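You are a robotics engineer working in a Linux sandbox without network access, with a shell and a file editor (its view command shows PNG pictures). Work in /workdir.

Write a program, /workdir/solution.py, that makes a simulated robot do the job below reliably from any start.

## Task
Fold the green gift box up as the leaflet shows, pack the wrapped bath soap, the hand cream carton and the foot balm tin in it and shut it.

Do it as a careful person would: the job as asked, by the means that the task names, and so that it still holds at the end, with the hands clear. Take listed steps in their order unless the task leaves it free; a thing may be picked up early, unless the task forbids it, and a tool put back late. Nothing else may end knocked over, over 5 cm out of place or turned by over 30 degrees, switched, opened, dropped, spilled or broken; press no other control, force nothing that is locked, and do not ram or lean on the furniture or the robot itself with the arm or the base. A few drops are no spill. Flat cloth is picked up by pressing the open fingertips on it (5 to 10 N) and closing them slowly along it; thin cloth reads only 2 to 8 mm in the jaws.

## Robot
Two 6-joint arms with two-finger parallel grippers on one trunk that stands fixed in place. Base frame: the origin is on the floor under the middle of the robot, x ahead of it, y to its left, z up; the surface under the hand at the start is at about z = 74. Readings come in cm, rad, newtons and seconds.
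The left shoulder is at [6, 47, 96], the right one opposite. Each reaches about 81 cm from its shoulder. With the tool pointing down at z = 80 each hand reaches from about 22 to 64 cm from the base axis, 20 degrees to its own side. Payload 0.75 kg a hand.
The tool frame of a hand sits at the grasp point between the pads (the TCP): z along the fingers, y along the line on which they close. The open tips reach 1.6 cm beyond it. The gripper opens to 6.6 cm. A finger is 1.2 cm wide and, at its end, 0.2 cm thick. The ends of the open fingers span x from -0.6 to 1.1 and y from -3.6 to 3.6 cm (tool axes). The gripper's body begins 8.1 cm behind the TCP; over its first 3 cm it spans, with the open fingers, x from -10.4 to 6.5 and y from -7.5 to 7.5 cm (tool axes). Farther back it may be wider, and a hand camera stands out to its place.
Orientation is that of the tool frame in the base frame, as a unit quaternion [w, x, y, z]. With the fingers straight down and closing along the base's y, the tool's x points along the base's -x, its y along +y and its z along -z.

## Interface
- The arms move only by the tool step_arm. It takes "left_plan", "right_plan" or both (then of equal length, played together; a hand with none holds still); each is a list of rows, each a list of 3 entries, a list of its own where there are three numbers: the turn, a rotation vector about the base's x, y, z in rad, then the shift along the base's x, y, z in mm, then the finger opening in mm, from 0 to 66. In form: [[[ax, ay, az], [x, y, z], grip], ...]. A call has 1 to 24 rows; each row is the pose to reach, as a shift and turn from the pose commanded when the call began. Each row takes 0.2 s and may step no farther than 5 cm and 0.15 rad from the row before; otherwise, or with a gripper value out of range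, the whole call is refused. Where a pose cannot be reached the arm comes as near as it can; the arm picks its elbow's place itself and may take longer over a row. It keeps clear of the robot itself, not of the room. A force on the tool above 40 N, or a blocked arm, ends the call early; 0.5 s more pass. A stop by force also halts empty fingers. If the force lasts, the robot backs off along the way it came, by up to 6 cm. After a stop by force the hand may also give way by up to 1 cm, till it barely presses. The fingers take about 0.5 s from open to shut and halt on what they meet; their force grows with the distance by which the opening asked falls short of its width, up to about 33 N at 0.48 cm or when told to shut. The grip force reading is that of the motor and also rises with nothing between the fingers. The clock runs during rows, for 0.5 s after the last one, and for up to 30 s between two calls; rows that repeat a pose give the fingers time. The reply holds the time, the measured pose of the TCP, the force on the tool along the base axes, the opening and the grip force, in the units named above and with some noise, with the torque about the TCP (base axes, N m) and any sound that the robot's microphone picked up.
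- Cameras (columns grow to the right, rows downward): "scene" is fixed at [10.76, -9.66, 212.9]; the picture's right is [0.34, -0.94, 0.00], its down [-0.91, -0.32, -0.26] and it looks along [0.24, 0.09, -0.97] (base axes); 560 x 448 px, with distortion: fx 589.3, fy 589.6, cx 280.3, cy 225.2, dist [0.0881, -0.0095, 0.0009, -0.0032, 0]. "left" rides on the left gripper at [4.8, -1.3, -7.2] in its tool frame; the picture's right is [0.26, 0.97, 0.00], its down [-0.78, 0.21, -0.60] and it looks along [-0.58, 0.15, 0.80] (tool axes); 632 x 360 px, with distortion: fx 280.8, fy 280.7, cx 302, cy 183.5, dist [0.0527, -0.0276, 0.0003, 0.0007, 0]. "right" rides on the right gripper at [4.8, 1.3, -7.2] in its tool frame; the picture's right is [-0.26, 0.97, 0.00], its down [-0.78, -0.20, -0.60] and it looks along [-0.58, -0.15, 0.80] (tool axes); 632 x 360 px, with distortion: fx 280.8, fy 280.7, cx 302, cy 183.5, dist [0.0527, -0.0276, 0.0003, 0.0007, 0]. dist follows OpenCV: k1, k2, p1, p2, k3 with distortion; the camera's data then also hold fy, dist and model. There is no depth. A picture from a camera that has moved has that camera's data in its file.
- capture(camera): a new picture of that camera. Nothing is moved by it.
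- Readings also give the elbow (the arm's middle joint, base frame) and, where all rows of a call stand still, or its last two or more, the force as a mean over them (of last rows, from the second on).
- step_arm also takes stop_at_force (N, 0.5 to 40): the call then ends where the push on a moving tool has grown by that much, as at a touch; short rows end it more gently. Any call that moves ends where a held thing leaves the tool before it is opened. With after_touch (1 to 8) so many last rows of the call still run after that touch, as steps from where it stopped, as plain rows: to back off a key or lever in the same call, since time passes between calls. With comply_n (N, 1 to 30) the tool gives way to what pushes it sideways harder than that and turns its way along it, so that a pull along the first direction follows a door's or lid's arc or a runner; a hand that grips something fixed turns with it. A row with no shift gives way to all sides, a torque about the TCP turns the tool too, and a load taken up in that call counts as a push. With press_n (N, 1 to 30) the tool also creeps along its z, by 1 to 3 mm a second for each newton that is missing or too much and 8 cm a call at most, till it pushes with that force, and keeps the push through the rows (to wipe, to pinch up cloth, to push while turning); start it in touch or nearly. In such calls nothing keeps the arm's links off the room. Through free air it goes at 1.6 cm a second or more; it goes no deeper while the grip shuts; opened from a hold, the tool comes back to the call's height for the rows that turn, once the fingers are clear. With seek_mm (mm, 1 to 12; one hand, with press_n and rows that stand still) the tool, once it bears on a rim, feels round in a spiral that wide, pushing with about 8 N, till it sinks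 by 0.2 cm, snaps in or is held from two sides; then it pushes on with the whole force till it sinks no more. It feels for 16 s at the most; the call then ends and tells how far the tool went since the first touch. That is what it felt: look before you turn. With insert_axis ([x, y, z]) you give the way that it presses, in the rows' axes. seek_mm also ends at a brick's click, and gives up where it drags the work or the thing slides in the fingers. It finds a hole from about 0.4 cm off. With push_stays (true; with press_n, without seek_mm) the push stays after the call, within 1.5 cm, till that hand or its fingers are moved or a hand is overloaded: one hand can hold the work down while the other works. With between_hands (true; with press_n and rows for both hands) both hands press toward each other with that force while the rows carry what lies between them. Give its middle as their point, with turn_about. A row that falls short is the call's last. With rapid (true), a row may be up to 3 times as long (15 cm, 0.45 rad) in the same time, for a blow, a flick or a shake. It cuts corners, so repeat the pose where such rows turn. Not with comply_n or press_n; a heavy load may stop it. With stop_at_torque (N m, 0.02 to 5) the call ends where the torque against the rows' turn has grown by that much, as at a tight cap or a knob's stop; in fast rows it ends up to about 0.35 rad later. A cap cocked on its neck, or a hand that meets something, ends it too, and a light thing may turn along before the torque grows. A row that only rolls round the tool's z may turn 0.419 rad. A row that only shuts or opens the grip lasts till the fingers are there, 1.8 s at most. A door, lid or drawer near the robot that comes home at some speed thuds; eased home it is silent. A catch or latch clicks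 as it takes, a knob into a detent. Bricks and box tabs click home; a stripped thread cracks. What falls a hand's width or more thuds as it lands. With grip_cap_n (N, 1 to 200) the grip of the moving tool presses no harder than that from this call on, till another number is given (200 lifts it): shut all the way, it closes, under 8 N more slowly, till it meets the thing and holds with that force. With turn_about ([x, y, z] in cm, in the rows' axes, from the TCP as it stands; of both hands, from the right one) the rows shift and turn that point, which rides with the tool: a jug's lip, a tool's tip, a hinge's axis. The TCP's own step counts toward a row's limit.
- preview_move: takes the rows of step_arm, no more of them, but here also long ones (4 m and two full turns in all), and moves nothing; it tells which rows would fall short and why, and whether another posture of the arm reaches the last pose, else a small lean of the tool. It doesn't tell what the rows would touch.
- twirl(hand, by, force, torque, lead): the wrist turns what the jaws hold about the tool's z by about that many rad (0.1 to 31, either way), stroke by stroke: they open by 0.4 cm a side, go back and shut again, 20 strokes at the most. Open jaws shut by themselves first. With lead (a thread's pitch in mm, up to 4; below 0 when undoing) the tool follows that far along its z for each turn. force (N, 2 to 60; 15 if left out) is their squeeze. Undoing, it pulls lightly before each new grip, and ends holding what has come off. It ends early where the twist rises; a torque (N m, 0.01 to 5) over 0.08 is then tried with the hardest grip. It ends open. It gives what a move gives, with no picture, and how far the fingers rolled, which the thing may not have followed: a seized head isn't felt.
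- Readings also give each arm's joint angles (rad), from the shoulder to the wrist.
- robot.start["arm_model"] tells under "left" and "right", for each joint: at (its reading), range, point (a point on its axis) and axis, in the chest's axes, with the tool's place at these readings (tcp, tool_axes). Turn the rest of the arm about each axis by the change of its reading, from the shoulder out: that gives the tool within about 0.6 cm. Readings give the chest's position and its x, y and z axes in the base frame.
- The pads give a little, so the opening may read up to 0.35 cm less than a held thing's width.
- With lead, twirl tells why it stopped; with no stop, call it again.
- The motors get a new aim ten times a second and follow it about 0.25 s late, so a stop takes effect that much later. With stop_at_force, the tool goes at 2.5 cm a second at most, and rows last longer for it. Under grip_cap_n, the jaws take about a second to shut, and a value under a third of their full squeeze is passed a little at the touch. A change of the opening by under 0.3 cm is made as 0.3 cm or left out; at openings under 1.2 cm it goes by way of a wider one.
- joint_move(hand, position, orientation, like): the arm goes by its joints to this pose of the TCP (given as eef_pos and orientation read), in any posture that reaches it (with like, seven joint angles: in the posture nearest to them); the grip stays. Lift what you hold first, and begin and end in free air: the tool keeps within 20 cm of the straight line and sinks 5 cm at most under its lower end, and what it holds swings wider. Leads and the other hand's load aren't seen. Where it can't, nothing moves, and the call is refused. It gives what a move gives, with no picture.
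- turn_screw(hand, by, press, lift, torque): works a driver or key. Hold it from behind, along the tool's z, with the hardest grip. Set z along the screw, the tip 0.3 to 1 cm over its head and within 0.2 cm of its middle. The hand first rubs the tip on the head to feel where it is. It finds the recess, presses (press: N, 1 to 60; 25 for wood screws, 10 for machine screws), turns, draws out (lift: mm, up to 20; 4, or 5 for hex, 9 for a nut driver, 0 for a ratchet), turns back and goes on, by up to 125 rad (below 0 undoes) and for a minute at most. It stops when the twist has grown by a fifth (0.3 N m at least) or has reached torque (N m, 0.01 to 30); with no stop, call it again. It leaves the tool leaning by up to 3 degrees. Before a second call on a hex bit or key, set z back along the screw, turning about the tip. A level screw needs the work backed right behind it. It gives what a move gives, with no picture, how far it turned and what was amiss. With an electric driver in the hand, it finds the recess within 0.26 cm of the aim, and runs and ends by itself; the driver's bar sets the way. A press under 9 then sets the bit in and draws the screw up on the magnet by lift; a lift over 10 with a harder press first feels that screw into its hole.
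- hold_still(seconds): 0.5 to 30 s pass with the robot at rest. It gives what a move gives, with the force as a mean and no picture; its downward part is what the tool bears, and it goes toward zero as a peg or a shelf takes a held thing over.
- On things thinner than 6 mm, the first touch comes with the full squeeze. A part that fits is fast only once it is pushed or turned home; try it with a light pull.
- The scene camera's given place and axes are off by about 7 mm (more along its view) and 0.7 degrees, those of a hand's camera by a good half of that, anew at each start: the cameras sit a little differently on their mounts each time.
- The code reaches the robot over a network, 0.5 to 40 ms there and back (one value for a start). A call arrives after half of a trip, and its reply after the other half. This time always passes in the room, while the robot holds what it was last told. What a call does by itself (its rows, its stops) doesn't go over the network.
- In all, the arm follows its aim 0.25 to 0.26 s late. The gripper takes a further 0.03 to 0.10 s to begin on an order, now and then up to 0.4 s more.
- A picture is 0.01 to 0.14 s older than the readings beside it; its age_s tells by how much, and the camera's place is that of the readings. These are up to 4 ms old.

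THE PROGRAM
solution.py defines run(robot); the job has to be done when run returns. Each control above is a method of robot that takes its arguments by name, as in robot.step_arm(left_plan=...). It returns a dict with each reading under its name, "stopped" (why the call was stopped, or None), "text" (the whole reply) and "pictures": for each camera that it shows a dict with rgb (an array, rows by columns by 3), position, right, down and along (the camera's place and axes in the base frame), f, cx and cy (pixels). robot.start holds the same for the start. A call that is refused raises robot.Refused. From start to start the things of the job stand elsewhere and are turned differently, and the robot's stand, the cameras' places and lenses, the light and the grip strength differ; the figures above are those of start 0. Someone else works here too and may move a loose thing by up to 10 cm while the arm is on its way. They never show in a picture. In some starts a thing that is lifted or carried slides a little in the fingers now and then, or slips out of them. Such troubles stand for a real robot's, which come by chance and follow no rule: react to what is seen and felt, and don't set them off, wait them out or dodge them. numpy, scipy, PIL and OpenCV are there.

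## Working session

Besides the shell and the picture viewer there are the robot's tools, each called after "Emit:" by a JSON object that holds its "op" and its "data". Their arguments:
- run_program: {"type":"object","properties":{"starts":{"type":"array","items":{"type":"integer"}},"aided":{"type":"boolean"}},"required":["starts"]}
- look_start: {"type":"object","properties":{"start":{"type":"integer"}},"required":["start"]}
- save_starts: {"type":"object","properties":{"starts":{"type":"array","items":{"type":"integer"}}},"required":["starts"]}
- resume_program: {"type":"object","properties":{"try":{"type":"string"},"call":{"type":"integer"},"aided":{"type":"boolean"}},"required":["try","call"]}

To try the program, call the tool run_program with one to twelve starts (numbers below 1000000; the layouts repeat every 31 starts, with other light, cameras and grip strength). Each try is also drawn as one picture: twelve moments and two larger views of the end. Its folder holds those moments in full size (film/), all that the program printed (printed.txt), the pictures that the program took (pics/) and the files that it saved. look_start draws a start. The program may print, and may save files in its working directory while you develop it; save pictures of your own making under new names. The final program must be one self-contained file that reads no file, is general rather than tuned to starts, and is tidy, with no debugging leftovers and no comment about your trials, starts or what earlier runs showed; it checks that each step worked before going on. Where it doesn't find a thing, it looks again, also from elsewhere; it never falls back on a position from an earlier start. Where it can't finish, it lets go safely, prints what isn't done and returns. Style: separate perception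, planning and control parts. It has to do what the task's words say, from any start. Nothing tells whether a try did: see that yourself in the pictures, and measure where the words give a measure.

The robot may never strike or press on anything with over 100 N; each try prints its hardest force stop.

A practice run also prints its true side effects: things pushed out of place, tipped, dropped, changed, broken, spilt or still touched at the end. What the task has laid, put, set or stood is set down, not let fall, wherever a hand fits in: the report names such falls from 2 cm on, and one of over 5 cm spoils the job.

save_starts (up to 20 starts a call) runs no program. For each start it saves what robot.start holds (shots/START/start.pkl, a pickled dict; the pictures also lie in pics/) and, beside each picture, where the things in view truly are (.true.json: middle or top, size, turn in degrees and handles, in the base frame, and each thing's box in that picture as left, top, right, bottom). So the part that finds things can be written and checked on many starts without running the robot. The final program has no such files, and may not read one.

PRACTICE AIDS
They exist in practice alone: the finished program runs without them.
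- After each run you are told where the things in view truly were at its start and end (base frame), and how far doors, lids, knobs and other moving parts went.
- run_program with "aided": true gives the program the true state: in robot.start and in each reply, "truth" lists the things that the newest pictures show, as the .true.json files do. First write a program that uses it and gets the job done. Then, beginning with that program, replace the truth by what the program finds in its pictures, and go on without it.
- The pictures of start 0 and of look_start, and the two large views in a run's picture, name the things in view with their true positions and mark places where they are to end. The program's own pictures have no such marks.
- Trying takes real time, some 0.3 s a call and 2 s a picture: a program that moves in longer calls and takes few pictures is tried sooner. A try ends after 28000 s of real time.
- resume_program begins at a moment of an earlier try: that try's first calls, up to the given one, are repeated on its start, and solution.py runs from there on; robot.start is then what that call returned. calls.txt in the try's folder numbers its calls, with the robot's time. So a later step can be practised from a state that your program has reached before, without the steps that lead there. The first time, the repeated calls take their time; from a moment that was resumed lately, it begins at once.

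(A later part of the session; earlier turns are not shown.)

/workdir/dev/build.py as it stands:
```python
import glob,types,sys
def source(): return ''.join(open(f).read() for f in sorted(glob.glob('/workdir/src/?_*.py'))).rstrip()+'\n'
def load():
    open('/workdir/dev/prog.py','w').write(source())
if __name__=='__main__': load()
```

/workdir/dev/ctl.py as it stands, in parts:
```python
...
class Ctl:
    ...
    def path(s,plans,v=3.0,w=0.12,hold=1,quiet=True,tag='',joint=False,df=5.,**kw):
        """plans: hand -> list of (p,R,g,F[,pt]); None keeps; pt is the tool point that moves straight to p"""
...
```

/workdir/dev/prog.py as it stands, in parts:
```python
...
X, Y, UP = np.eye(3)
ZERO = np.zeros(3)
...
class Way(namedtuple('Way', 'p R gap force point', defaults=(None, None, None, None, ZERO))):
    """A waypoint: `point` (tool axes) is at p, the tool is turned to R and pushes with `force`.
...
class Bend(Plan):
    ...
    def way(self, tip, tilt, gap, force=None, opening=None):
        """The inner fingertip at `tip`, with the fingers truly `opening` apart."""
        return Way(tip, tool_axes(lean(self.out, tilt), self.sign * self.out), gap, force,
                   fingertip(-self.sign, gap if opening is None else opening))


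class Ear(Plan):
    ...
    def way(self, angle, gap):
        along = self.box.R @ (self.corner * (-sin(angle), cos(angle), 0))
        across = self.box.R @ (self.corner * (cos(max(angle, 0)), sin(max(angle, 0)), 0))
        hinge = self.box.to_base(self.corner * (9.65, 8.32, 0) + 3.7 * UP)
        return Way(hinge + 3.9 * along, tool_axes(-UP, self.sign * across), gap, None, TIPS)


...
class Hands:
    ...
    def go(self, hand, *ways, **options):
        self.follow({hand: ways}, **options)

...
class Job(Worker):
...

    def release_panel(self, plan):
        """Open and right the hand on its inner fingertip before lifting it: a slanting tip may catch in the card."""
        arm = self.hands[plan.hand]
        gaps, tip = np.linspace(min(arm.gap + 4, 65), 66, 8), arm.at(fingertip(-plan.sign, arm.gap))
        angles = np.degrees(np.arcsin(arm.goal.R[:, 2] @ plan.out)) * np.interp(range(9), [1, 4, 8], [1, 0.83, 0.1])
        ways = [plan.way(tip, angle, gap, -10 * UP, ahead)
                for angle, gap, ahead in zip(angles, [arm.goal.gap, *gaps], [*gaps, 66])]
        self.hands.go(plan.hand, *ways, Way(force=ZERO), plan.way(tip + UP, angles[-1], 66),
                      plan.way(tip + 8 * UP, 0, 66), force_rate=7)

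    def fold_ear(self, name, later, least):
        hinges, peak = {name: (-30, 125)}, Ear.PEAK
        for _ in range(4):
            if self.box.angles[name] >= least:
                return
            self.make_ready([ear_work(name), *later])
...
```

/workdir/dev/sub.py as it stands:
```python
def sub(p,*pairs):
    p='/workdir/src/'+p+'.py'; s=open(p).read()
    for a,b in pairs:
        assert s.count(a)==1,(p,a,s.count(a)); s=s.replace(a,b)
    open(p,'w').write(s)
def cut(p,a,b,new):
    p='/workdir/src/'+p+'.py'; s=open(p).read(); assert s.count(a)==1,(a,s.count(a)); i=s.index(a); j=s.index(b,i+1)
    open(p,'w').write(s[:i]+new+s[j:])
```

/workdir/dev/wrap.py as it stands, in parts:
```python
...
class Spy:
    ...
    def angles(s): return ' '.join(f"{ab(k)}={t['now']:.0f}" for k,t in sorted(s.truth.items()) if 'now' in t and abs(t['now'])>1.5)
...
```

Emit:
{"op": "resume_program", "data": {"try": "150_start441", "call": 253, "aided": true}}

```text
start 441: the program ran to its end; ended at 462 s after 11 calls; force stops 2, the hardest at 40 N; side effects: none; picture: runs/151_start441/film.png
truly, at the start (base frame, cm): green gift box middle [27.5, 19.8, 74.1], turned 26.0 degrees; wrapped bath soap middle [26.1, -13.7, 75.1], turned 9.0 degrees; green gift box inside top [27.4, 19.9, 74.3], turned 26.0 degrees; hand cream carton middle [33.0, -6.4, 75.1], turned -1.0 degrees; foot balm tin middle [45.3, -5.1, 75.1], turned -60.0 degrees; green gift box right side middle [38.6, 25.1, 74.1], turned to 0.0 degrees (shut 90.0, open 0.0); green gift box right front ear middle [43.4, 15.0, 74.1], turned to -0.0 degrees (shut 90.0, open 0.0); green gift box right back ear middle [33.7, 35.3, 74.1], turned to 0.0 degrees (shut 90.0, open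 0.0); green gift box front wall middle [32.4, 9.6, 74.1], turned to -0.0 degrees (shut 90.0, open 0.0); green gift box back wall middle [22.6, 30.0, 74.1], turned to -0.0 degrees (shut 90.0, open 0.0); leaflet middle [60.9, 27.7, 87.3], turned -86.0 degrees; green gift box inner wall middle [34.9, 4.2, 74.1], turned to -0.0 degrees (shut 90.0, open 0.0); green gift box wall top middle [33.7, 6.9, 74.1], turned to -0.0 degrees (shut 90.0, open 0.0); green gift box left front ear middle [21.3, 4.3, 74.1], turned to -0.0 degrees (shut 90.0, open 0.0); green gift box left side middle [16.4, 14.5, 74.1], turned to 0.0 degrees (shut 90.0, open 0.0); green gift box right lid wing middle [27.9, 44.9, 74.1], turned to 0.0 degrees (shut 90.0, open 0.0)
truly, at the end (base frame, cm): green gift box middle [38.2, -7.9, 74.1], turned 13.0 degrees; wrapped bath soap middle [41.5, -38.2, 75.1], turned 1.0 degrees; green gift box inside top [38.1, -7.8, 74.3], turned 13.0 degrees; hand cream carton middle [57.1, -38.4, 75.1], turned -179.0 degrees; foot balm tin middle [26.9, -38.1, 75.1], turned 79.0 degrees; green gift box left side middle [26.8, -10.7, 75.8], turned to 39.3 degrees (shut 90.0, open 0.0); green gift box left front ear middle [29.4, -21.6, 75.8], turned to 0.2 degrees (shut 90.0, open 0.0); green gift box left back ear middle [24.2, 0.3, 75.8], turned to 0.2 degrees (shut 90.0, open 0.0); green gift box front wall middle [40.8, -19.0, 74.2], turned to 0.5 degrees (shut 90.0, open 0.0); green gift box wall top middle [41.5, -21.9, 74.2], turned to -0.1 degrees (shut 90.0, open 0.0); green gift box inner wall middle [42.2, -24.7, 74.2], turned to -0.1 degrees (shut 90.0, open 0.0); green gift box back wall middle [35.5, 3.1, 74.1], turned to 0.0 degrees (shut 90.0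, open 0.0); green gift box right side middle [47.9, -5.6, 76.8], turned to 82.1 degrees (shut 90.0, open 0.0); green gift box right front ear middle [50.6, -16.5, 76.8], turned to -0.4 degrees (shut 90.0, open 0.0); green gift box right back ear middle [45.3, 5.3, 76.8], turned to -0.4 degrees (shut 90.0, open 0.0); green gift box left lid wing middle [22.0, 11.3, 74.2], turned to 0.1 degrees (shut 90.0, open 0.0)
truly, parts that move: green gift box right side turns from 90 (shut) to 0 (open) degrees: 0 at the start, 0 to 141.8 on the way, 82.1 at the end; green gift box right front ear turns from 90 (shut) to 0 (open) degrees: -0 at the start, -14.9 to 0.1 on the way, -0.4 at the end; green gift box right back ear turns from 90 (shut) to 0 (open) degrees: 0 at the start, -14.9 to 0.3 on the way, -0.4 at the end; green gift box front wall turns from 90 (shut) to 0 (open) degrees: -0 at the start, -0 to 0.6 on the way, 0.5 at the end; green gift box back wall turns from 90 (shut) to 0 (open) degrees: -0 at the start, -0 to 0.1 on the way, 0 at the end; green gift box inner wall turns from 90 (shut) to 0 (open) degrees: -0 at the start, -0.1 to -0 on the way, -0.1 at the end; green gift box wall top turns from 90 (shut) to 0 (open) degrees: -0 at the start, -0.1 to -0 on the way, -0.1 at the end; green gift box left front ear turns from 90 (shut) to 0 (open) degrees: -0 at the start, -0 to 0.2 on the way, 0.2 at the end
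t: 455.9
left_eef_pos: [33.02, 42.56, 101.3]
left_orientation: [0.013, 0.014, 1.0, 0.024]
left_wrist_force: [0.2, 0.4, 0.5]
left_moment: [-0.01, 0.0, -0.01]
left_finger_gap: 6.57
left_grasp_force: 0.2
left_joint angles: [0.201, -0.278, 0.0, 2.025, -0.052, 1.379, 0.182]
left_elbow: [3.5, 47.48, 126.49]
right_eef_pos: [29.44, -14.14, 77.87]
right_orientation: [-0.277, 0.565, 0.707, -0.322]
right_wrist_force: [0.5, -0.1, 2.4]
right_moment: [-0.01, -0.03, -0.08]
right_finger_gap: 4.94
right_grasp_force: 11.7
right_joint angles: [0.747, 0.97, 0.0, 1.218, 0.429, 1.731, 1.988]
right_elbow: [26.62, -27.91, 108.01]
right joints allow a turn about the tool's z of: [1.047, -4.887]
chest position: [0.02, -0.02, 96.0]
chest axes: [[1.0, 0.0, 0.0001], [0.0, 1.0, 0.0], [-0.0001, 0.0, 1.0]]
stops so far: 2, the hardest at 40 N
stopped in row 3 (right hand): the force on the tool passed its limit at 40 N
start tips [ 29.7 -13.7  75. ] [ 26.6 -14.4  78.8] gap 49 z [-0.76, -0.14, -0.64] [0.5, -0.1, 2.4] [38.1, -8.2, 74.1] 0 ls=63 rs=82
after tips [ 29.8 -13.7  83.1] [ 23.4 -15.3  83.1] gap 66 z [-0.01, 0.01, -1.0] [3.1, 2.9, -1.6] [38.2, -7.9, 74.1] 0 ls=39 rs=82
higher tips [ 29.6 -13.8  88. ] [ 23.2 -15.4  88. ] gap 66 z [-0.01, 0.01, -1.0] [0.3, -1.0, -2.8] [38.2, -7.9, 74.1] 0 ls=39 rs=82
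```

```bash
cd /workdir && python3 - <<'E'
import sys; sys.path.insert(0,'dev')
from sub import *
sub('g_job',
('''    def release_panel(self, plan):
        """Open and right the hand on its inner fingertip before lifting it: a slanting tip may catch in the card."""
''','''    def release_panel(self, plan, tries=4):
        """Open and right the hand on its inner fingertip before lifting it: a slanting tip may catch in the card.

        A release that is cut short goes on from where the hand then is.
        """
'''),
('''        self.hands.go(plan.hand, *ways, Way(force=ZERO), plan.way(tip + UP, angles[-1], 66),
                      plan.way(tip + 8 * UP, 0, 66), force_rate=7)
''','''        try:
            self.hands.go(plan.hand, *ways, Way(force=ZERO), plan.way(tip + UP, angles[-1], 66),
                          plan.way(tip + 8 * UP, 0, 66), force_rate=7)
        except Setback:
            if tries == 1:
                raise
            self.release_panel(plan, tries - 1)
'''))
E
python3 dev/build.py; cp dev/prog.py solution.py; diff solution.py tmp/solution_148.py; python3 dev/lint.py; awk 'length>120' solution.py | wc -l; cp solution.py tmp/solution_152.py; rm -rf src_152; cp -r src src_152
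```

```text
2085,2089c2085,2086
<     def release_panel(self, plan, tries=4):
<         """Open and right the hand on its inner fingertip before lifting it: a slanting tip may catch in the card.
< 
<         A release that is cut short goes on from where the hand then is.
<         """
---
>     def release_panel(self, plan):
>         """Open and right the hand on its inner fingertip before lifting it: a slanting tip may catch in the card."""
2095,2101c2092,2093
<         try:
<             self.hands.go(plan.hand, *ways, Way(force=ZERO), plan.way(tip + UP, angles[-1], 66),
<                           plan.way(tip + 8 * UP, 0, 66), force_rate=7)
<         except Setback:
<             if tries == 1:
<                 raise
<             self.release_panel(plan, tries - 1)
---
>         self.hands.go(plan.hand, *ways, Way(force=ZERO), plan.way(tip + UP, angles[-1], 66),
>                       plan.way(tip + 8 * UP, 0, 66), force_rate=7)
unused def run
0
```

Emit:
{"op": "run_program", "data": {"starts": [444,445,446,447,448,449,450,451,452,453,454,472]}}

```text
start 444: the program ran to its end; ended at 1347 s after 718 calls; force stops 0; side effects: none; picture: runs/152_start444/film.png
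truly, at the start (base frame, cm): green gift box middle [48.7, -2.7, 74.1], turned 17.0 degrees; wrapped bath soap middle [24.2, -23.0, 75.1], turned -16.0 degrees; green gift box inside top [48.6, -2.5, 74.3], turned 17.0 degrees; hand cream carton middle [23.7, -12.9, 75.1], turned -51.0 degrees; foot balm tin middle [36.2, -25.9, 75.1], turned -175.0 degrees; green gift box left back ear middle [33.7, 4.6, 74.2], turned to 0.0 degrees (shut 90.0, open 0.0); green gift box left side middle [36.9, -6.2, 74.1], turned to -0.0 degrees (shut 90.0, open 0.0); green gift box left lid wing middle [31.4, 15.6, 74.2], turned to 0.0 degrees (shut 90.0, open 0.0); green gift box back wall middle [45.4, 8.2, 74.1], turned to 0.0 degrees (shut 90.0, open 0.0); green gift box left front ear middle [40.1, -17.0, 74.2], turned to -0.0 degrees (shut 90.0, open 0.0); green gift box lid middle [42.3, 18.5, 74.1], turned to -0.0 degrees (shut 90.0, open 0.0); green gift box front wall middle [51.9, -13.5, 74.1], turned to -0.0 degrees (shut 90.0, open 0.0); green gift box lid flap middle [39.4, 28.5, 74.1], turned to 0.0 degrees (shut 90.0, open 0.0); green gift box wall top middle [52.8, -16.4, 74.1], turned to 0.0 degrees (shut 90.0, open 0.0); green gift box right back ear middle [57.2, 11.6, 74.1], turned to 0.0 degrees (shut 90.0, open 0.0); green gift box right side middle [60.5, 0.9, 74.1], turned to -0.0 degrees (shut 90.0, open 0.0)
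truly, at the end (base frame, cm): green gift box middle [39.7, 0.3, 74.1], turned -9.0 degrees; wrapped bath soap middle [41.8, -2.4, 75.4], turned -99.0 degrees; foot balm tin middle [42.0, 5.1, 75.4], turned -101.0 degrees; green gift box wall top middle [38.3, -7.9, 79.5], turned to 82.6 degrees (shut 90.0, open 0.0); green gift box back wall middle [41.1, 9.0, 76.8], turned to 87.7 degrees (shut 90.0, open 0.0); green gift box front wall middle [38.3, -8.3, 76.8], turned to 89.5 degrees (shut 90.0, open 0.0); green gift box inner wall middle [38.4, -7.6, 76.9], turned to 96.5 degrees (shut 90.0, open 0.0); green gift box right front ear middle [45.0, -9.0, 76.8], turned to 89.6 degrees (shut 90.0, open 0.0); green gift box lid flap middle [38.5, -7.1, 76.9], turned to 86.4 degrees (shut 90.0, open 0.0); green gift box right back ear middle [47.6, 7.5, 76.8], turned to 89.5 degrees (shut 90.0, open 0.0)
truly, parts that move: green gift box left back ear turns from 90 (shut) to 0 (open) degrees: 0 at the start, -15.7 to 158.9 on the way, 89.5 at the end; green gift box left side turns from 90 (shut) to 0 (open) degrees: -0 at the start, -0 to 141.2 on the way, 89.6 at the end; green gift box left lid wing turns from 90 (shut) to 0 (open) degrees: 0 at the start, 0 to 161.7 on the way, 90.2 at the end; green gift box back wall turns from 90 (shut) to 0 (open) degrees: 0 at the start, -0.8 to 90.5 on the way, 87.7 at the end; green gift box left front ear turns from 90 (shut) to 0 (open) degrees: -0 at the start, -15.8 to 160.9 on the way, 89.6 at the end; green gift box lid turns from 90 (shut) to 0 (open) degrees: -0 at the start, -0.9 to 93.5 on the way, 93.4 at the end; green gift box front wall turns from 90 (shut) to 0 (open) degrees: -0 at the start, -0.1 to 90.6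 on the way, 89.5 at the end; green gift box lid flap turns from 90 (shut) to 0 (open) degrees: 0 at the start, 0 to 135.6 on the way, 86.4 at the end
The box is folded, packed and shut.

start 445: the program ran to its end; ended at 1359 s after 741 calls; force stops 0; side effects: none; picture: runs/152_start445/film.png
truly, at the start (base frame, cm): green gift box middle [44.0, 5.3, 74.1], turned -17.0 degrees; wrapped bath soap middle [31.0, -33.9, 75.1], turned -1.0 degrees; green gift box inside top [44.0, 5.5, 74.3], turned -17.0 degrees; hand cream carton middle [45.4, -21.4, 75.1], turned -162.0 degrees; foot balm tin middle [42.1, -38.8, 75.1], turned -55.0 degrees; green gift box left side middle [32.2, 8.9, 74.1], turned to 0.0 degrees (shut 90.0, open 0.0); green gift box left front ear middle [28.9, -1.8, 74.1], turned to -0.0 degrees (shut 90.0, open 0.0); green gift box front wall middle [40.6, -5.5, 74.1], turned to -0.0 degrees (shut 90.0, open 0.0); green gift box wall top middle [39.8, -8.4, 74.1], turned to -0.0 degrees (shut 90.0, open 0.0); green gift box inner wall middle [38.9, -11.2, 74.1], turned to -0.0 degrees (shut 90.0, open 0.0); green gift box left back ear middle [35.5, 19.7, 74.1], turned to 0.0 degrees (shut 90.0, open 0.0); green gift box back wall middle [47.3, 16.2, 74.1], turned to -0.0 degrees (shut 90.0, open 0.0); green gift box right side middle [55.7, 1.7, 74.1], turned to 0.0 degrees (shut 90.0, open 0.0); green gift box right front ear middle [52.4, -9.0, 74.1], turned to -0.0 degrees (shut 90.0, open 0.0); green gift box right back ear middle [59.0, 12.5, 74.1], turned to 0.0 degrees (shut 90.0, open 0.0); green gift box left lid wing middle [39.8, 30.1, 74.1], turned to 0.0 degrees (shut 90.0, open 0.0)
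truly, at the end (base frame, cm): green gift box middle [38.3, 1.1, 74.1], turned -8.0 degrees; wrapped bath soap middle [40.7, -1.7, 75.4], turned -98.0 degrees; green gift box wall top middle [37.1, -7.2, 79.5], turned to 83.5 degrees (shut 90.0, open 0.0); green gift box back wall middle [39.5, 9.7, 76.8], turned to 87.6 degrees (shut 90.0, open 0.0); green gift box front wall middle [37.0, -7.5, 76.8], turned to 89.5 degrees (shut 90.0, open 0.0); green gift box inner wall middle [37.1, -6.8, 76.9], turned to 95.7 degrees (shut 90.0, open 0.0); green gift box right front ear middle [43.7, -8.2, 76.8], turned to 89.6 degrees (shut 90.0, open 0.0); green gift box lid flap middle [37.2, -6.4, 77.1], turned to 87.1 degrees (shut 90.0, open 0.0); green gift box right back ear middle [46.1, 8.4, 76.8], turned to 89.5 degrees (shut 90.0, open 0.0)
truly, parts that move: green gift box left side turns from 90 (shut) to 0 (open) degrees: 0 at the start, 0 to 145.3 on the way, 89.6 at the end; green gift box left front ear turns from 90 (shut) to 0 (open) degrees: -0 at the start, -27.5 to 158.9 on the way, 89.6 at the end; green gift box front wall turns from 90 (shut) to 0 (open) degrees: -0 at the start, -0.3 to 91 on the way, 89.5 at the end; green gift box wall top turns from 90 (shut) to 0 (open) degrees: -0 at the start, -0.1 to 88.2 on the way, 83.5 at the end; green gift box inner wall turns from 90 (shut) to 0 (open) degrees: -0 at the start, -0.1 to 118.2 on the way, 95.7 at the end; green gift box left back ear turns from 90 (shut) to 0 (open) degrees: 0 at the start, -27.5 to 158.2 on the way, 89.5 at the end; green gift box back wall turns from 90 (shut) to 0 (open) degrees: -0 at the start, -0.8 to 90.5 on the way, 87.6 at the end; green gift box right side turns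 from 90 (shut) to 0 (open) degrees: 0 at the start, 0 to 144.3 on the way, 89.6 at the end
The box is folded, packed and shut.

start 446: the program ran to its end; ended at 1377 s after 767 calls; force stops 2, the hardest at 40 N; side effects: none; picture: runs/152_start446/film.png
truly, at the start (base frame, cm): green gift box middle [43.4, 11.3, 74.1], turned 27.0 degrees; wrapped bath soap middle [48.5, -22.2, 75.1], turned 102.0 degrees; green gift box inside top [43.3, 11.5, 74.3], turned 27.0 degrees; hand cream carton middle [33.1, -23.8, 75.1], turned -127.0 degrees; foot balm tin middle [39.7, -37.0, 75.1], turned 114.0 degrees; green gift box left side middle [32.4, 5.7, 74.1], turned to 0.0 degrees (shut 90.0, open 0.0); green gift box left front ear middle [37.5, -4.3, 74.1], turned to -0.0 degrees (shut 90.0, open 0.0); green gift box left back ear middle [27.3, 15.7, 74.1], turned to 0.0 degrees (shut 90.0, open 0.0); green gift box front wall middle [48.5, 1.2, 74.1], turned to -0.0 degrees (shut 90.0, open 0.0); green gift box back wall middle [38.2, 21.4, 74.1], turned to -0.0 degrees (shut 90.0, open 0.0); green gift box wall top middle [49.9, -1.4, 74.1], turned to -0.0 degrees (shut 90.0, open 0.0); green gift box inner wall middle [51.2, -4.0, 74.1], turned to -0.0 degrees (shut 90.0, open 0.0); green gift box right side middle [54.3, 16.9, 74.1], turned to 0.0 degrees (shut 90.0, open 0.0); green gift box left lid wing middle [23.1, 26.2, 74.1], turned to 0.0 degrees (shut 90.0, open 0.0); green gift box right front ear middle [59.4, 6.9, 74.1], turned to -0.0 degrees (shut 90.0, open 0.0); green gift box lid middle [33.3, 31.0, 74.1], turned to -0.0 degrees (shut 90.0, open 0.0)
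truly, at the end (base frame, cm): green gift box middle [37.8, 0.2, 74.1], turned -8.0 degrees; wrapped bath soap middle [39.8, -2.4, 75.4], turned -98.0 degrees; foot balm tin middle [40.1, 5.0, 75.4], turned -24.0 degrees; green gift box wall top middle [36.5, -8.1, 79.5], turned to 84.1 degrees (shut 90.0, open 0.0); green gift box front wall middle [36.5, -8.4, 76.8], turned to 89.5 degrees (shut 90.0, open 0.0); green gift box inner wall middle [36.6, -7.7, 76.9], turned to 95.1 degrees (shut 90.0, open 0.0); green gift box right front ear middle [43.2, -9.1, 76.8], turned to 89.6 degrees (shut 90.0, open 0.0); green gift box lid flap middle [36.7, -7.3, 76.9], turned to 86.3 degrees (shut 90.0, open 0.0); green gift box right back ear middle [45.7, 7.4, 76.8], turned to 89.5 degrees (shut 90.0, open 0.0)
truly, parts that move: green gift box left side turns from 90 (shut) to 0 (open) degrees: 0 at the start, 0 to 140.8 on the way, 89.6 at the end; green gift box left front ear turns from 90 (shut) to 0 (open) degrees: -0 at the start, -12.9 to 160.9 on the way, 89.6 at the end; green gift box left back ear turns from 90 (shut) to 0 (open) degrees: 0 at the start, -13.1 to 158 on the way, 89.5 at the end; green gift box front wall turns from 90 (shut) to 0 (open) degrees: -0 at the start, -0.4 to 90.7 on the way, 89.5 at the end; green gift box back wall turns from 90 (shut) to 0 (open) degrees: -0 at the start, -1.6 to 90.6 on the way, 87.7 at the end; green gift box wall top turns from 90 (shut) to 0 (open) degrees: -0 at the start, -0.1 to 85 on the way, 84.1 at the end; green gift box inner wall turns from 90 (shut) to 0 (open) degrees: -0 at the start, -0.1 to 120.4 on the way, 95.1 at the end; green gift box right side turns from 90 (shut) to 0 (open) degrees: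 0 at the start, 0 to 139.5 on the way, 89.6 at the end
Trying again: a move was stopped: stopped in row 8 (left hand): the force on the tool passed its limit at 40 N (the readings are from after the stop); the commanded pose is now the measured one.
The box is folded, packed and shut.

start 447: the program ran to its end; ended at 209 s after 129 calls; force stops 0; side effects: gb box is still touched; picture: runs/152_start447/film.png
truly, at the start (base frame, cm): green gift box middle [43.3, 13.4, 74.1], turned 31.0 degrees; wrapped bath soap middle [64.1, -19.5, 75.1], turned 84.0 degrees; green gift box inside top [43.2, 13.5, 74.3], turned 31.0 degrees; hand cream carton middle [46.1, -29.9, 75.1], turned -151.0 degrees; foot balm tin middle [61.6, -8.4, 75.1], turned 7.0 degrees; green gift box back wall middle [37.5, 23.1, 74.1], turned to -0.0 degrees (shut 90.0, open 0.0); green gift box left side middle [32.7, 7.1, 74.1], turned to 0.0 degrees (shut 90.0, open 0.0); green gift box left back ear middle [26.9, 16.7, 74.1], turned to 0.0 degrees (shut 90.0, open 0.0); green gift box front wall middle [49.1, 3.7, 74.1], turned to -0.0 degrees (shut 90.0, open 0.0); green gift box right side middle [53.8, 19.7, 74.1], turned to 0.0 degrees (shut 90.0, open 0.0); green gift box right back ear middle [48.0, 29.4, 74.1], turned to 0.0 degrees (shut 90.0, open 0.0); green gift box left front ear middle [38.5, -2.6, 74.1], turned to -0.0 degrees (shut 90.0, open 0.0); green gift box wall top middle [50.7, 1.1, 74.1], turned to -0.0 degrees (shut 90.0, open 0.0); green gift box lid middle [31.9, 32.4, 74.1], turned to 0.0 degrees (shut 90.0, open 0.0); green gift box left lid wing middle [22.1, 26.9, 74.1], turned to 0.0 degrees (shut 90.0, open 0.0); green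 gift box inner wall middle [52.2, -1.4, 74.1], turned to -0.0 degrees (shut 90.0, open 0.0)
truly, at the end (base frame, cm): green gift box middle [43.3, 13.0, 74.1], turned 31.0 degrees; wrapped bath soap middle [64.1, -19.5, 75.1], turned 84.0 degrees; green gift box inside top [43.2, 13.2, 74.3], turned 31.0 degrees; hand cream carton middle [46.1, -29.9, 75.1], turned -151.0 degrees; foot balm tin middle [61.6, -8.4, 75.1], turned 7.0 degrees; green gift box left side middle [32.7, 6.7, 74.2], turned to 0.1 degrees (shut 90.0, open 0.0); green gift box left back ear middle [27.0, 16.4, 74.2], turned to 0.1 degrees (shut 90.0, open 0.0); green gift box left front ear middle [38.5, -2.9, 74.2], turned to 0.0 degrees (shut 90.0, open 0.0); green gift box back wall middle [37.5, 22.8, 74.2], turned to 0.0 degrees (shut 90.0, open 0.0); green gift box front wall middle [49.1, 3.3, 74.2], turned to 0.0 degrees (shut 90.0, open 0.0); green gift box wall top middle [50.6, 0.7, 74.2], turned to -0.0 degrees (shut 90.0, open 0.0); green gift box inner wall middle [52.1, -1.8, 74.2], turned to -0.0 degrees (shut 90.0, open 0.0); green gift box left lid wing middle [22.2, 26.6, 74.2], turned to -0.0 degrees (shut 90.0, open 0.0); green gift box right side middle [53.9, 19.3, 74.2], turned to -0.0 degrees (shut 90.0, open 0.0); green gift box lid middle [32.0, 32.1, 74.2], turned to -0.0 degrees (shut 90.0, open 0.0); green gift box right back ear middle [48.1, 29.0, 74.2], turned to 0.0 degrees (shut 90.0, open 0.0)
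truly, parts that move: green gift box back wall turns from 90 (shut) to 0 (open) degrees: -0 at the start, -0 to 0.1 on the way, 0 at the end; green gift box left side turns from 90 (shut) to 0 (open) degrees: 0 at the start, 0 to 0.1 on the way, 0.1 at the end; green gift box left back ear turns from 90 (shut) to 0 (open) degrees: 0 at the start, 0 to 0.1 on the way, 0.1 at the end; green gift box front wall turns from 90 (shut) to 0 (open) degrees: -0 at the start, -0 to -0 on the way, 0 at the end; green gift box right side turns from 90 (shut) to 0 (open) degrees: 0 at the start, 0 to 0 on the way, -0 at the end; green gift box right back ear turns from 90 (shut) to 0 (open) degrees: 0 at the start, 0 to 0 on the way, 0 at the end; green gift box left front ear turns from 90 (shut) to 0 (open) degrees: -0 at the start, -0 to -0 on the way, 0 at the end; green gift box wall top turns from 90 (shut) to 0 (open) degrees: -0 at the start, -0 to -0 on the way, -0 at the end
Trying again: the finger did not come down beside the left side.
Trying again: the finger did not come down beside the left side.
Trying again: the finger did not come down beside the left side.
Trying again: the finger did not come down beside the left side.
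Trying again: the left hand cannot reach [33.1  6.4 75.7].
Trying again: the finger did not come down beside the left side.
Trying again: the left hand cannot reach [33.   6.4 77. ].
Trying again: the left hand cannot reach [33.   6.4 77. ].
Trying again: the left hand cannot reach [33.   6.4 77. ].
Stopped: the left hand cannot reach [33.   6.4 77. ]. Not done: raise the first side; raise the second side; fold the right back ear in; fold the left back ear in; fold the right front ear in; fold the left front ear in; roll the front wall over the ears; fold the right lid wing; fold the left lid wing; fold the lid flap; raise the back wall and the lid; pack the soap; pack the carton; pack the tin; see that the goods are in the box; shut the lid.
The hands could not be drawn back: the left hand cannot reach [33.   6.4 77. ].

start 448: the program ran to its end; ended at 1188 s after 648 calls; force stops 0; side effects: none; picture: runs/152_start448/film.png
truly, at the start (base frame, cm): green gift box middle [34.3, 4.1, 74.1], turned -22.0 degrees; wrapped bath soap middle [55.7, -23.9, 75.1], turned 14.0 degrees; green gift box inside top [34.4, 4.3, 74.3], turned -22.0 degrees; hand cream carton middle [28.6, -36.2, 75.1], turned -99.0 degrees; foot balm tin middle [24.2, -26.7, 75.1], turned 179.0 degrees; green gift box front wall middle [30.1, -6.4, 74.1], turned to -0.0 degrees (shut 90.0, open 0.0); green gift box left side middle [22.9, 8.7, 74.1], turned to 0.0 degrees (shut 90.0, open 0.0); green gift box wall top middle [29.0, -9.2, 74.1], turned to -0.0 degrees (shut 90.0, open 0.0); green gift box left front ear middle [18.7, -1.8, 74.1], turned to -0.0 degrees (shut 90.0, open 0.0); green gift box inner wall middle [27.9, -11.9, 74.1], turned to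 -0.0 degrees (shut 90.0, open 0.0); green gift box back wall middle [38.5, 14.6, 74.1], turned to -0.0 degrees (shut 90.0, open 0.0); green gift box right side middle [45.7, -0.5, 74.1], turned to 0.0 degrees (shut 90.0, open 0.0); green gift box right front ear middle [41.5, -10.9, 74.1], turned to -0.0 degrees (shut 90.0, open 0.0); green gift box left back ear middle [27.1, 19.1, 74.1], turned to 0.0 degrees (shut 90.0, open 0.0); green gift box right back ear middle [49.9, 10.0, 74.1], turned to 0.0 degrees (shut 90.0, open 0.0); green gift box lid middle [42.6, 24.6, 74.1], turned to 0.0 degrees (shut 90.0, open 0.0)
truly, at the end (base frame, cm): green gift box middle [38.1, -1.5, 74.1], turned 2.0 degrees; wrapped bath soap middle [40.8, -4.1, 75.4], turned 92.0 degrees; green gift box wall top middle [38.4, -9.8, 79.5], turned to 86.9 degrees (shut 90.0, open 0.0); green gift box front wall middle [38.4, -10.1, 76.8], turned to 89.5 degrees (shut 90.0, open 0.0); green gift box inner wall middle [38.4, -9.4, 76.9], turned to 92.3 degrees (shut 90.0, open 0.0); green gift box lid flap middle [38.4, -9.0, 77.1], turned to 86.9 degrees (shut 90.0, open 0.0); green gift box right front ear middle [45.1, -9.6, 76.8], turned to 89.6 degrees (shut 90.0, open 0.0); green gift box back wall middle [37.8, 7.3, 76.8], turned to 87.6 degrees (shut 90.0, open 0.0); green gift box right back ear middle [44.5, 7.1, 76.8], turned to 89.5 degrees (shut 90.0, open 0.0)
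truly, parts that move: green gift box front wall turns from 90 (shut) to 0 (open) degrees: -0 at the start, -0.1 to 90.5 on the way, 89.5 at the end; green gift box left side turns from 90 (shut) to 0 (open) degrees: 0 at the start, 0 to 143.9 on the way, 89.6 at the end; green gift box wall top turns from 90 (shut) to 0 (open) degrees: -0 at the start, -0.1 to 86.9 on the way, 86.9 at the end; green gift box left front ear turns from 90 (shut) to 0 (open) degrees: -0 at the start, -24.4 to 160.8 on the way, 89.6 at the end; green gift box inner wall turns from 90 (shut) to 0 (open) degrees: -0 at the start, -0.1 to 107.9 on the way, 92.3 at the end; green gift box back wall turns from 90 (shut) to 0 (open) degrees: -0 at the start, -0.9 to 90.6 on the way, 87.6 at the end; green gift box right side turns from 90 (shut) to 0 (open) degrees: 0 at the start, 0 to 144.5 on the way, 89.6 at the end; green gift box right front ear turns from 90 (shut) to 0 (open) degrees: -0 at the start, -24.8 to 159 on the way, 89.6 at the end
Trying again: a move was stopped: stopped in row 1 (left hand): the held thing left the tool; the commanded pose is now the measured one.
The box is folded, packed and shut.

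start 449: the program ran to its end; ended at 1375 s after 729 calls; force stops 3, the hardest at 40 N; side effects: none; picture: runs/152_start449/film.png
truly, at the start (base frame, cm): green gift box middle [28.3, 12.0, 74.1], turned 22.0 degrees; wrapped bath soap middle [25.7, -20.5, 75.1], turned 105.0 degrees; green gift box inside top [28.2, 12.2, 74.3], turned 22.0 degrees; hand cream carton middle [33.7, -14.7, 75.1], turned 97.0 degrees; foot balm tin middle [29.5, -33.4, 75.1], turned -138.0 degrees; green gift box front wall middle [32.5, 1.5, 74.1], turned to -0.0 degrees (shut 90.0, open 0.0); green gift box right side middle [39.7, 16.6, 74.1], turned to 0.0 degrees (shut 90.0, open 0.0); green gift box wall top middle [33.6, -1.3, 74.1], turned to -0.0 degrees (shut 90.0, open 0.0); green gift box right front ear middle [43.9, 6.1, 74.1], turned to -0.0 degrees (shut 90.0, open 0.0); green gift box inner wall middle [34.7, -4.0, 74.1], turned to -0.0 degrees (shut 90.0, open 0.0); green gift box back wall middle [24.1, 22.6, 74.1], turned to -0.0 degrees (shut 90.0, open 0.0); green gift box left side middle [16.8, 7.5, 74.1], turned to 0.0 degrees (shut 90.0, open 0.0); green gift box left front ear middle [21.0, -3.0, 74.1], turned to -0.0 degrees (shut 90.0, open 0.0); green gift box right back ear middle [35.5, 27.1, 74.1], turned to 0.0 degrees (shut 90.0, open 0.0); green gift box lid middle [20.1, 32.6, 74.1], turned to -0.0 degrees (shut 90.0, open 0.0); green gift box right lid wing middle [30.4, 37.1, 74.1], turned to 0.0 degrees (shut 90.0, open 0.0)
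truly, at the end (base frame, cm): green gift box middle [35.4, 1.7, 74.1], turned -1.0 degrees; wrapped bath soap middle [38.1, -0.9, 75.4], turned -90.0 degrees; foot balm tin middle [37.4, 6.4, 75.4], turned 176.0 degrees; green gift box back wall middle [35.6, 10.4, 76.8], turned to 87.7 degrees (shut 90.0, open 0.0); green gift box wall top middle [35.3, -6.7, 79.5], turned to 86.1 degrees (shut 90.0, open 0.0); green gift box front wall middle [35.3, -7.0, 76.8], turned to 89.5 degrees (shut 90.0, open 0.0); green gift box right back ear middle [42.3, 9.9, 76.8], turned to 89.5 degrees (shut 90.0, open 0.0); green gift box inner wall middle [35.3, -6.3, 76.9], turned to 93.1 degrees (shut 90.0, open 0.0); green gift box right front ear middle [42.0, -6.8, 76.8], turned to 89.6 degrees (shut 90.0, open 0.0); green gift box lid flap middle [35.3, -5.9, 76.9], turned to 86.3 degrees (shut 90.0, open 0.0)
truly, parts that move: green gift box front wall turns from 90 (shut) to 0 (open) degrees: -0 at the start, -0.1 to 90.6 on the way, 89.5 at the end; green gift box right side turns from 90 (shut) to 0 (open) degrees: 0 at the start, 0 to 143.8 on the way, 89.6 at the end; green gift box wall top turns from 90 (shut) to 0 (open) degrees: -0 at the start, -0.1 to 96.6 on the way, 86.1 at the end; green gift box right front ear turns from 90 (shut) to 0 (open) degrees: -0 at the start, -20.6 to 160 on the way, 89.6 at the end; green gift box inner wall turns from 90 (shut) to 0 (open) degrees: -0 at the start, -0.1 to 111 on the way, 93.1 at the end; green gift box back wall turns from 90 (shut) to 0 (open) degrees: -0 at the start, -1.1 to 90.5 on the way, 87.7 at the end; green gift box left side turns from 90 (shut) to 0 (open) degrees: 0 at the start, 0 to 141.2 on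 the way, 89.6 at the end; green gift box left front ear turns from 90 (shut) to 0 (open) degrees: -0 at the start, -13.3 to 160 on the way, 89.6 at the end
Trying again: a move was stopped: stopped in row 9 (left hand): the force on the tool passed its limit at 40 N (the readings are from after the stop); the commanded pose is now the measured one.
Trying again: a move was stopped: stopped in row 8 (left hand): the force on the tool passed its limit at 40 N (the readings are from after the stop); the commanded pose is now the measured one.
Trying again: a move was stopped: stopped in row 6 (left hand): the force on the tool passed its limit at 40 N (the readings are from after the stop); the commanded pose is now the measured one.
The box is folded, packed and shut.

start 450: the program ran to its end; ended at 1609 s after 859 calls; force stops 1, the hardest at 40 N; side effects: none; picture: runs/152_start450/film.png
truly, at the start (base frame, cm): green gift box middle [32.6, 18.7, 74.1], turned -18.0 degrees; wrapped bath soap middle [37.0, -9.0, 75.1], turned 169.0 degrees; green gift box inside top [32.6, 18.9, 74.3], turned -18.0 degrees; hand cream carton middle [24.8, -13.8, 75.1], turned 60.0 degrees; foot balm tin middle [38.5, -23.0, 75.1], turned -1.0 degrees; green gift box front wall middle [29.0, 8.0, 74.1], turned to -0.0 degrees (shut 90.0, open 0.0); green gift box wall top middle [28.0, 5.1, 74.1], turned to -0.0 degrees (shut 90.0, open 0.0); green gift box right side middle [44.2, 14.9, 74.1], turned to 0.0 degrees (shut 90.0, open 0.0); green gift box right front ear middle [40.7, 4.2, 74.1], turned to -0.0 degrees (shut 90.0, open 0.0); green gift box inner wall middle [27.1, 2.4, 74.1], turned to -0.0 degrees (shut 90.0, open 0.0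); green gift box left side middle [20.9, 22.6, 74.1], turned to 0.0 degrees (shut 90.0, open 0.0); green gift box back wall middle [36.1, 29.5, 74.1], turned to -0.0 degrees (shut 90.0, open 0.0); green gift box left front ear middle [17.3, 11.9, 74.1], turned to -0.0 degrees (shut 90.0, open 0.0); green gift box right back ear middle [47.8, 25.5, 74.1], turned to 0.0 degrees (shut 90.0, open 0.0); green gift box left back ear middle [24.4, 33.3, 74.1], turned to 0.0 degrees (shut 90.0, open 0.0); green gift box lid middle [39.5, 39.7, 74.1], turned to 0.0 degrees (shut 90.0, open 0.0)
truly, at the end (base frame, cm): green gift box middle [38.5, -0.1, 74.1], turned -7.0 degrees; wrapped bath soap middle [40.9, -2.2, 75.4], turned 83.0 degrees; foot balm tin middle [40.9, 4.5, 75.4], turned 170.0 degrees; green gift box wall top middle [37.5, -8.4, 79.5], turned to 86.5 degrees (shut 90.0, open 0.0); green gift box back wall middle [39.6, 8.6, 76.8], turned to 87.7 degrees (shut 90.0, open 0.0); green gift box front wall middle [37.4, -8.7, 76.8], turned to 89.5 degrees (shut 90.0, open 0.0); green gift box inner wall middle [37.5, -8.0, 76.9], turned to 92.7 degrees (shut 90.0, open 0.0); green gift box right front ear middle [44.2, -9.2, 76.8], turned to 89.6 degrees (shut 90.0, open 0.0); green gift box lid flap middle [37.6, -7.6, 76.8], turned to 86.0 degrees (shut 90.0, open 0.0); green gift box right back ear middle [46.2, 7.4, 76.8], turned to 89.5 degrees (shut 90.0, open 0.0)
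truly, parts that move: green gift box front wall turns from 90 (shut) to 0 (open) degrees: -0 at the start, -0.1 to 90.5 on the way, 89.5 at the end; green gift box wall top turns from 90 (shut) to 0 (open) degrees: -0 at the start, -0.1 to 97.1 on the way, 86.5 at the end; green gift box right side turns from 90 (shut) to 0 (open) degrees: 0 at the start, 0 to 144.8 on the way, 89.6 at the end; green gift box right front ear turns from 90 (shut) to 0 (open) degrees: -0 at the start, -24 to 159.1 on the way, 89.6 at the end; green gift box inner wall turns from 90 (shut) to 0 (open) degrees: -0 at the start, -0.1 to 110.3 on the way, 92.7 at the end; green gift box left side turns from 90 (shut) to 0 (open) degrees: 0 at the start, 0 to 148.9 on the way, 89.6 at the end; green gift box back wall turns from 90 (shut) to 0 (open) degrees: -0 at the start, -1.6 to 90.5 on the way, 87.7 at the end; green gift box left front ear turns from 90 (shut) to 0 (open) degrees: -0 at the start, -34.3 to 161.3 on the way, 89.6 at the end
Trying again: a move was stopped: stopped in row 1 (left hand): the held thing left the tool; the commanded pose is now the measured one.
Trying again: a move was stopped: stopped in row 12 (left hand): the force on the tool passed its limit at 40 N (the readings are from after the stop); the commanded pose is now the measured one.
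The box is folded, packed and shut.

start 451: the program ran to its end; ended at 1277 s after 693 calls; force stops 1, the hardest at 40 N; side effects: none; picture: runs/152_start451/film.png
truly, at the start (base frame, cm): green gift box middle [48.1, 4.8, 74.1], turned -13.0 degrees; wrapped bath soap middle [51.7, -24.2, 75.1], turned 167.0 degrees; green gift box inside top [48.2, 5.0, 74.3], turned -13.0 degrees; hand cream carton middle [39.3, -24.6, 75.1], turned 16.0 degrees; foot balm tin middle [56.0, -36.5, 75.1], turned 115.0 degrees; green gift box inner wall middle [44.2, -12.0, 74.1], turned to -0.0 degrees (shut 90.0, open 0.0); green gift box left side middle [36.2, 7.6, 74.1], turned to 0.0 degrees (shut 90.0, open 0.0); green gift box wall top middle [44.9, -9.1, 74.1], turned to -0.0 degrees (shut 90.0, open 0.0); green gift box left front ear middle [33.6, -3.3, 74.1], turned to -0.0 degrees (shut 90.0, open 0.0); green gift box front wall middle [45.6, -6.2, 74.1], turned to -0.0 degrees (shut 90.0, open 0.0); green gift box left back ear middle [38.8, 18.6, 74.1], turned to 0.0 degrees (shut 90.0, open 0.0); green gift box right front ear middle [57.5, -8.9, 74.1], turned to -0.0 degrees (shut 90.0, open 0.0); green gift box back wall middle [50.7, 15.8, 74.1], turned to -0.0 degrees (shut 90.0, open 0.0); green gift box left lid wing middle [42.3, 29.3, 74.1], turned to 0.0 degrees (shut 90.0, open 0.0)
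truly, at the end (base frame, cm): green gift box middle [34.4, 0.1, 74.1], turned -8.0 degrees; wrapped bath soap middle [36.5, -3.3, 75.4], turned 82.0 degrees; foot balm tin middle [36.8, 5.1, 75.4], turned 156.0 degrees; green gift box wall top middle [33.3, -8.1, 79.5], turned to 86.6 degrees (shut 90.0, open 0.0); green gift box right front ear middle [39.9, -9.0, 76.8], turned to 89.6 degrees (shut 90.0, open 0.0); green gift box front wall middle [33.2, -8.5, 76.8], turned to 89.5 degrees (shut 90.0, open 0.0); green gift box inner wall middle [33.3, -7.8, 76.9], turned to 92.7 degrees (shut 90.0, open 0.0); green gift box back wall middle [35.5, 8.8, 76.8], turned to 87.6 degrees (shut 90.0, open 0.0); green gift box lid flap middle [33.4, -7.3, 77.1], turned to 87.0 degrees (shut 90.0, open 0.0); green gift box right back ear middle [42.1, 7.5, 76.8], turned to 89.5 degrees (shut 90.0, open 0.0)
truly, parts that move: green gift box inner wall turns from 90 (shut) to 0 (open) degrees: -0 at the start, -0.1 to 116.1 on the way, 92.7 at the end; green gift box left side turns from 90 (shut) to 0 (open) degrees: 0 at the start, 0 to 144.4 on the way, 89.7 at the end; green gift box wall top turns from 90 (shut) to 0 (open) degrees: -0 at the start, -0.1 to 97.1 on the way, 86.6 at the end; green gift box left front ear turns from 90 (shut) to 0 (open) degrees: -0 at the start, -23.9 to 162.2 on the way, 89.6 at the end; green gift box front wall turns from 90 (shut) to 0 (open) degrees: -0 at the start, -0.1 to 90.5 on the way, 89.5 at the end; green gift box left back ear turns from 90 (shut) to 0 (open) degrees: 0 at the start, -23.9 to 160.3 on the way, 89.5 at the end; green gift box right front ear turns from 90 (shut) to 0 (open) degrees: -0 at the start,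 -19.5 to 157.2 on the way, 89.6 at the end; green gift box back wall turns from 90 (shut) to 0 (open) degrees: -0 at the start, -1.2 to 90.6 on the way, 87.6 at the end
Trying again: a move was stopped: stopped in row 15 (left hand): the force on the tool passed its limit at 40 N (the readings are from after the stop); the commanded pose is now the measured one.
The box is folded, packed and shut.

start 452: the program ran to its end; ended at 1388 s after 783 calls; force stops 2, the hardest at 40 N; side effects: none; picture: runs/152_start452/film.png
truly, at the start (base frame, cm): green gift box middle [45.6, 15.0, 74.1], turned 7.0 degrees; wrapped bath soap middle [45.8, -11.0, 75.1], turned -78.0 degrees; green gift box inside top [45.5, 15.2, 74.3], turned 7.0 degrees; hand cream carton middle [46.5, -26.1, 75.1], turned 90.0 degrees; foot balm tin middle [39.5, -23.7, 75.1], turned 104.0 degrees; green gift box left side middle [33.3, 13.6, 74.1], turned to 0.0 degrees (shut 90.0, open 0.0); green gift box left front ear middle [34.7, 2.4, 74.1], turned to -0.0 degrees (shut 90.0, open 0.0); green gift box front wall middle [46.9, 3.7, 74.1], turned to -0.0 degrees (shut 90.0, open 0.0); green gift box left back ear middle [32.0, 24.8, 74.1], turned to 0.0 degrees (shut 90.0, open 0.0); green gift box wall top middle [47.2, 0.8, 74.1], turned to -0.0 degrees (shut 90.0, open 0.0); green gift box inner wall middle [47.6, -2.1, 74.1], turned to -0.0 degrees (shut 90.0, open 0.0); green gift box back wall middle [44.3, 26.3, 74.1], turned to -0.0 degrees (shut 90.0, open 0.0); green gift box right side middle [57.8, 16.4, 74.1], turned to 0.0 degrees (shut 90.0, open 0.0); green gift box right front ear middle [59.1, 5.2, 74.1], turned to -0.0 degrees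 (shut 90.0, open 0.0); green gift box left lid wing middle [31.8, 36.0, 74.1], turned to 0.0 degrees (shut 90.0, open 0.0); green gift box lid middle [43.0, 37.0, 74.1], turned to 0.0 degrees (shut 90.0, open 0.0)
truly, at the end (base frame, cm): green gift box middle [36.3, -0.6, 74.1], turned -8.0 degrees; wrapped bath soap middle [38.3, -3.5, 75.4], turned -98.0 degrees; foot balm tin middle [38.8, 4.6, 75.4], turned 101.0 degrees; green gift box wall top middle [35.0, -8.8, 79.5], turned to 86.9 degrees (shut 90.0, open 0.0); green gift box front wall middle [35.0, -9.1, 76.8], turned to 89.5 degrees (shut 90.0, open 0.0); green gift box right front ear middle [41.7, -9.8, 76.8], turned to 89.6 degrees (shut 90.0, open 0.0); green gift box inner wall middle [35.1, -8.4, 76.9], turned to 92.3 degrees (shut 90.0, open 0.0); green gift box lid flap middle [35.2, -8.0, 77.0], turned to 86.6 degrees (shut 90.0, open 0.0); green gift box back wall middle [37.5, 8.1, 76.8], turned to 87.7 degrees (shut 90.0, open 0.0); leaflet middle [71.9, 33.7, 87.3], turned -92.0 degrees; green gift box right back ear middle [44.1, 6.7, 76.8], turned to 89.5 degrees (shut 90.0, open 0.0)
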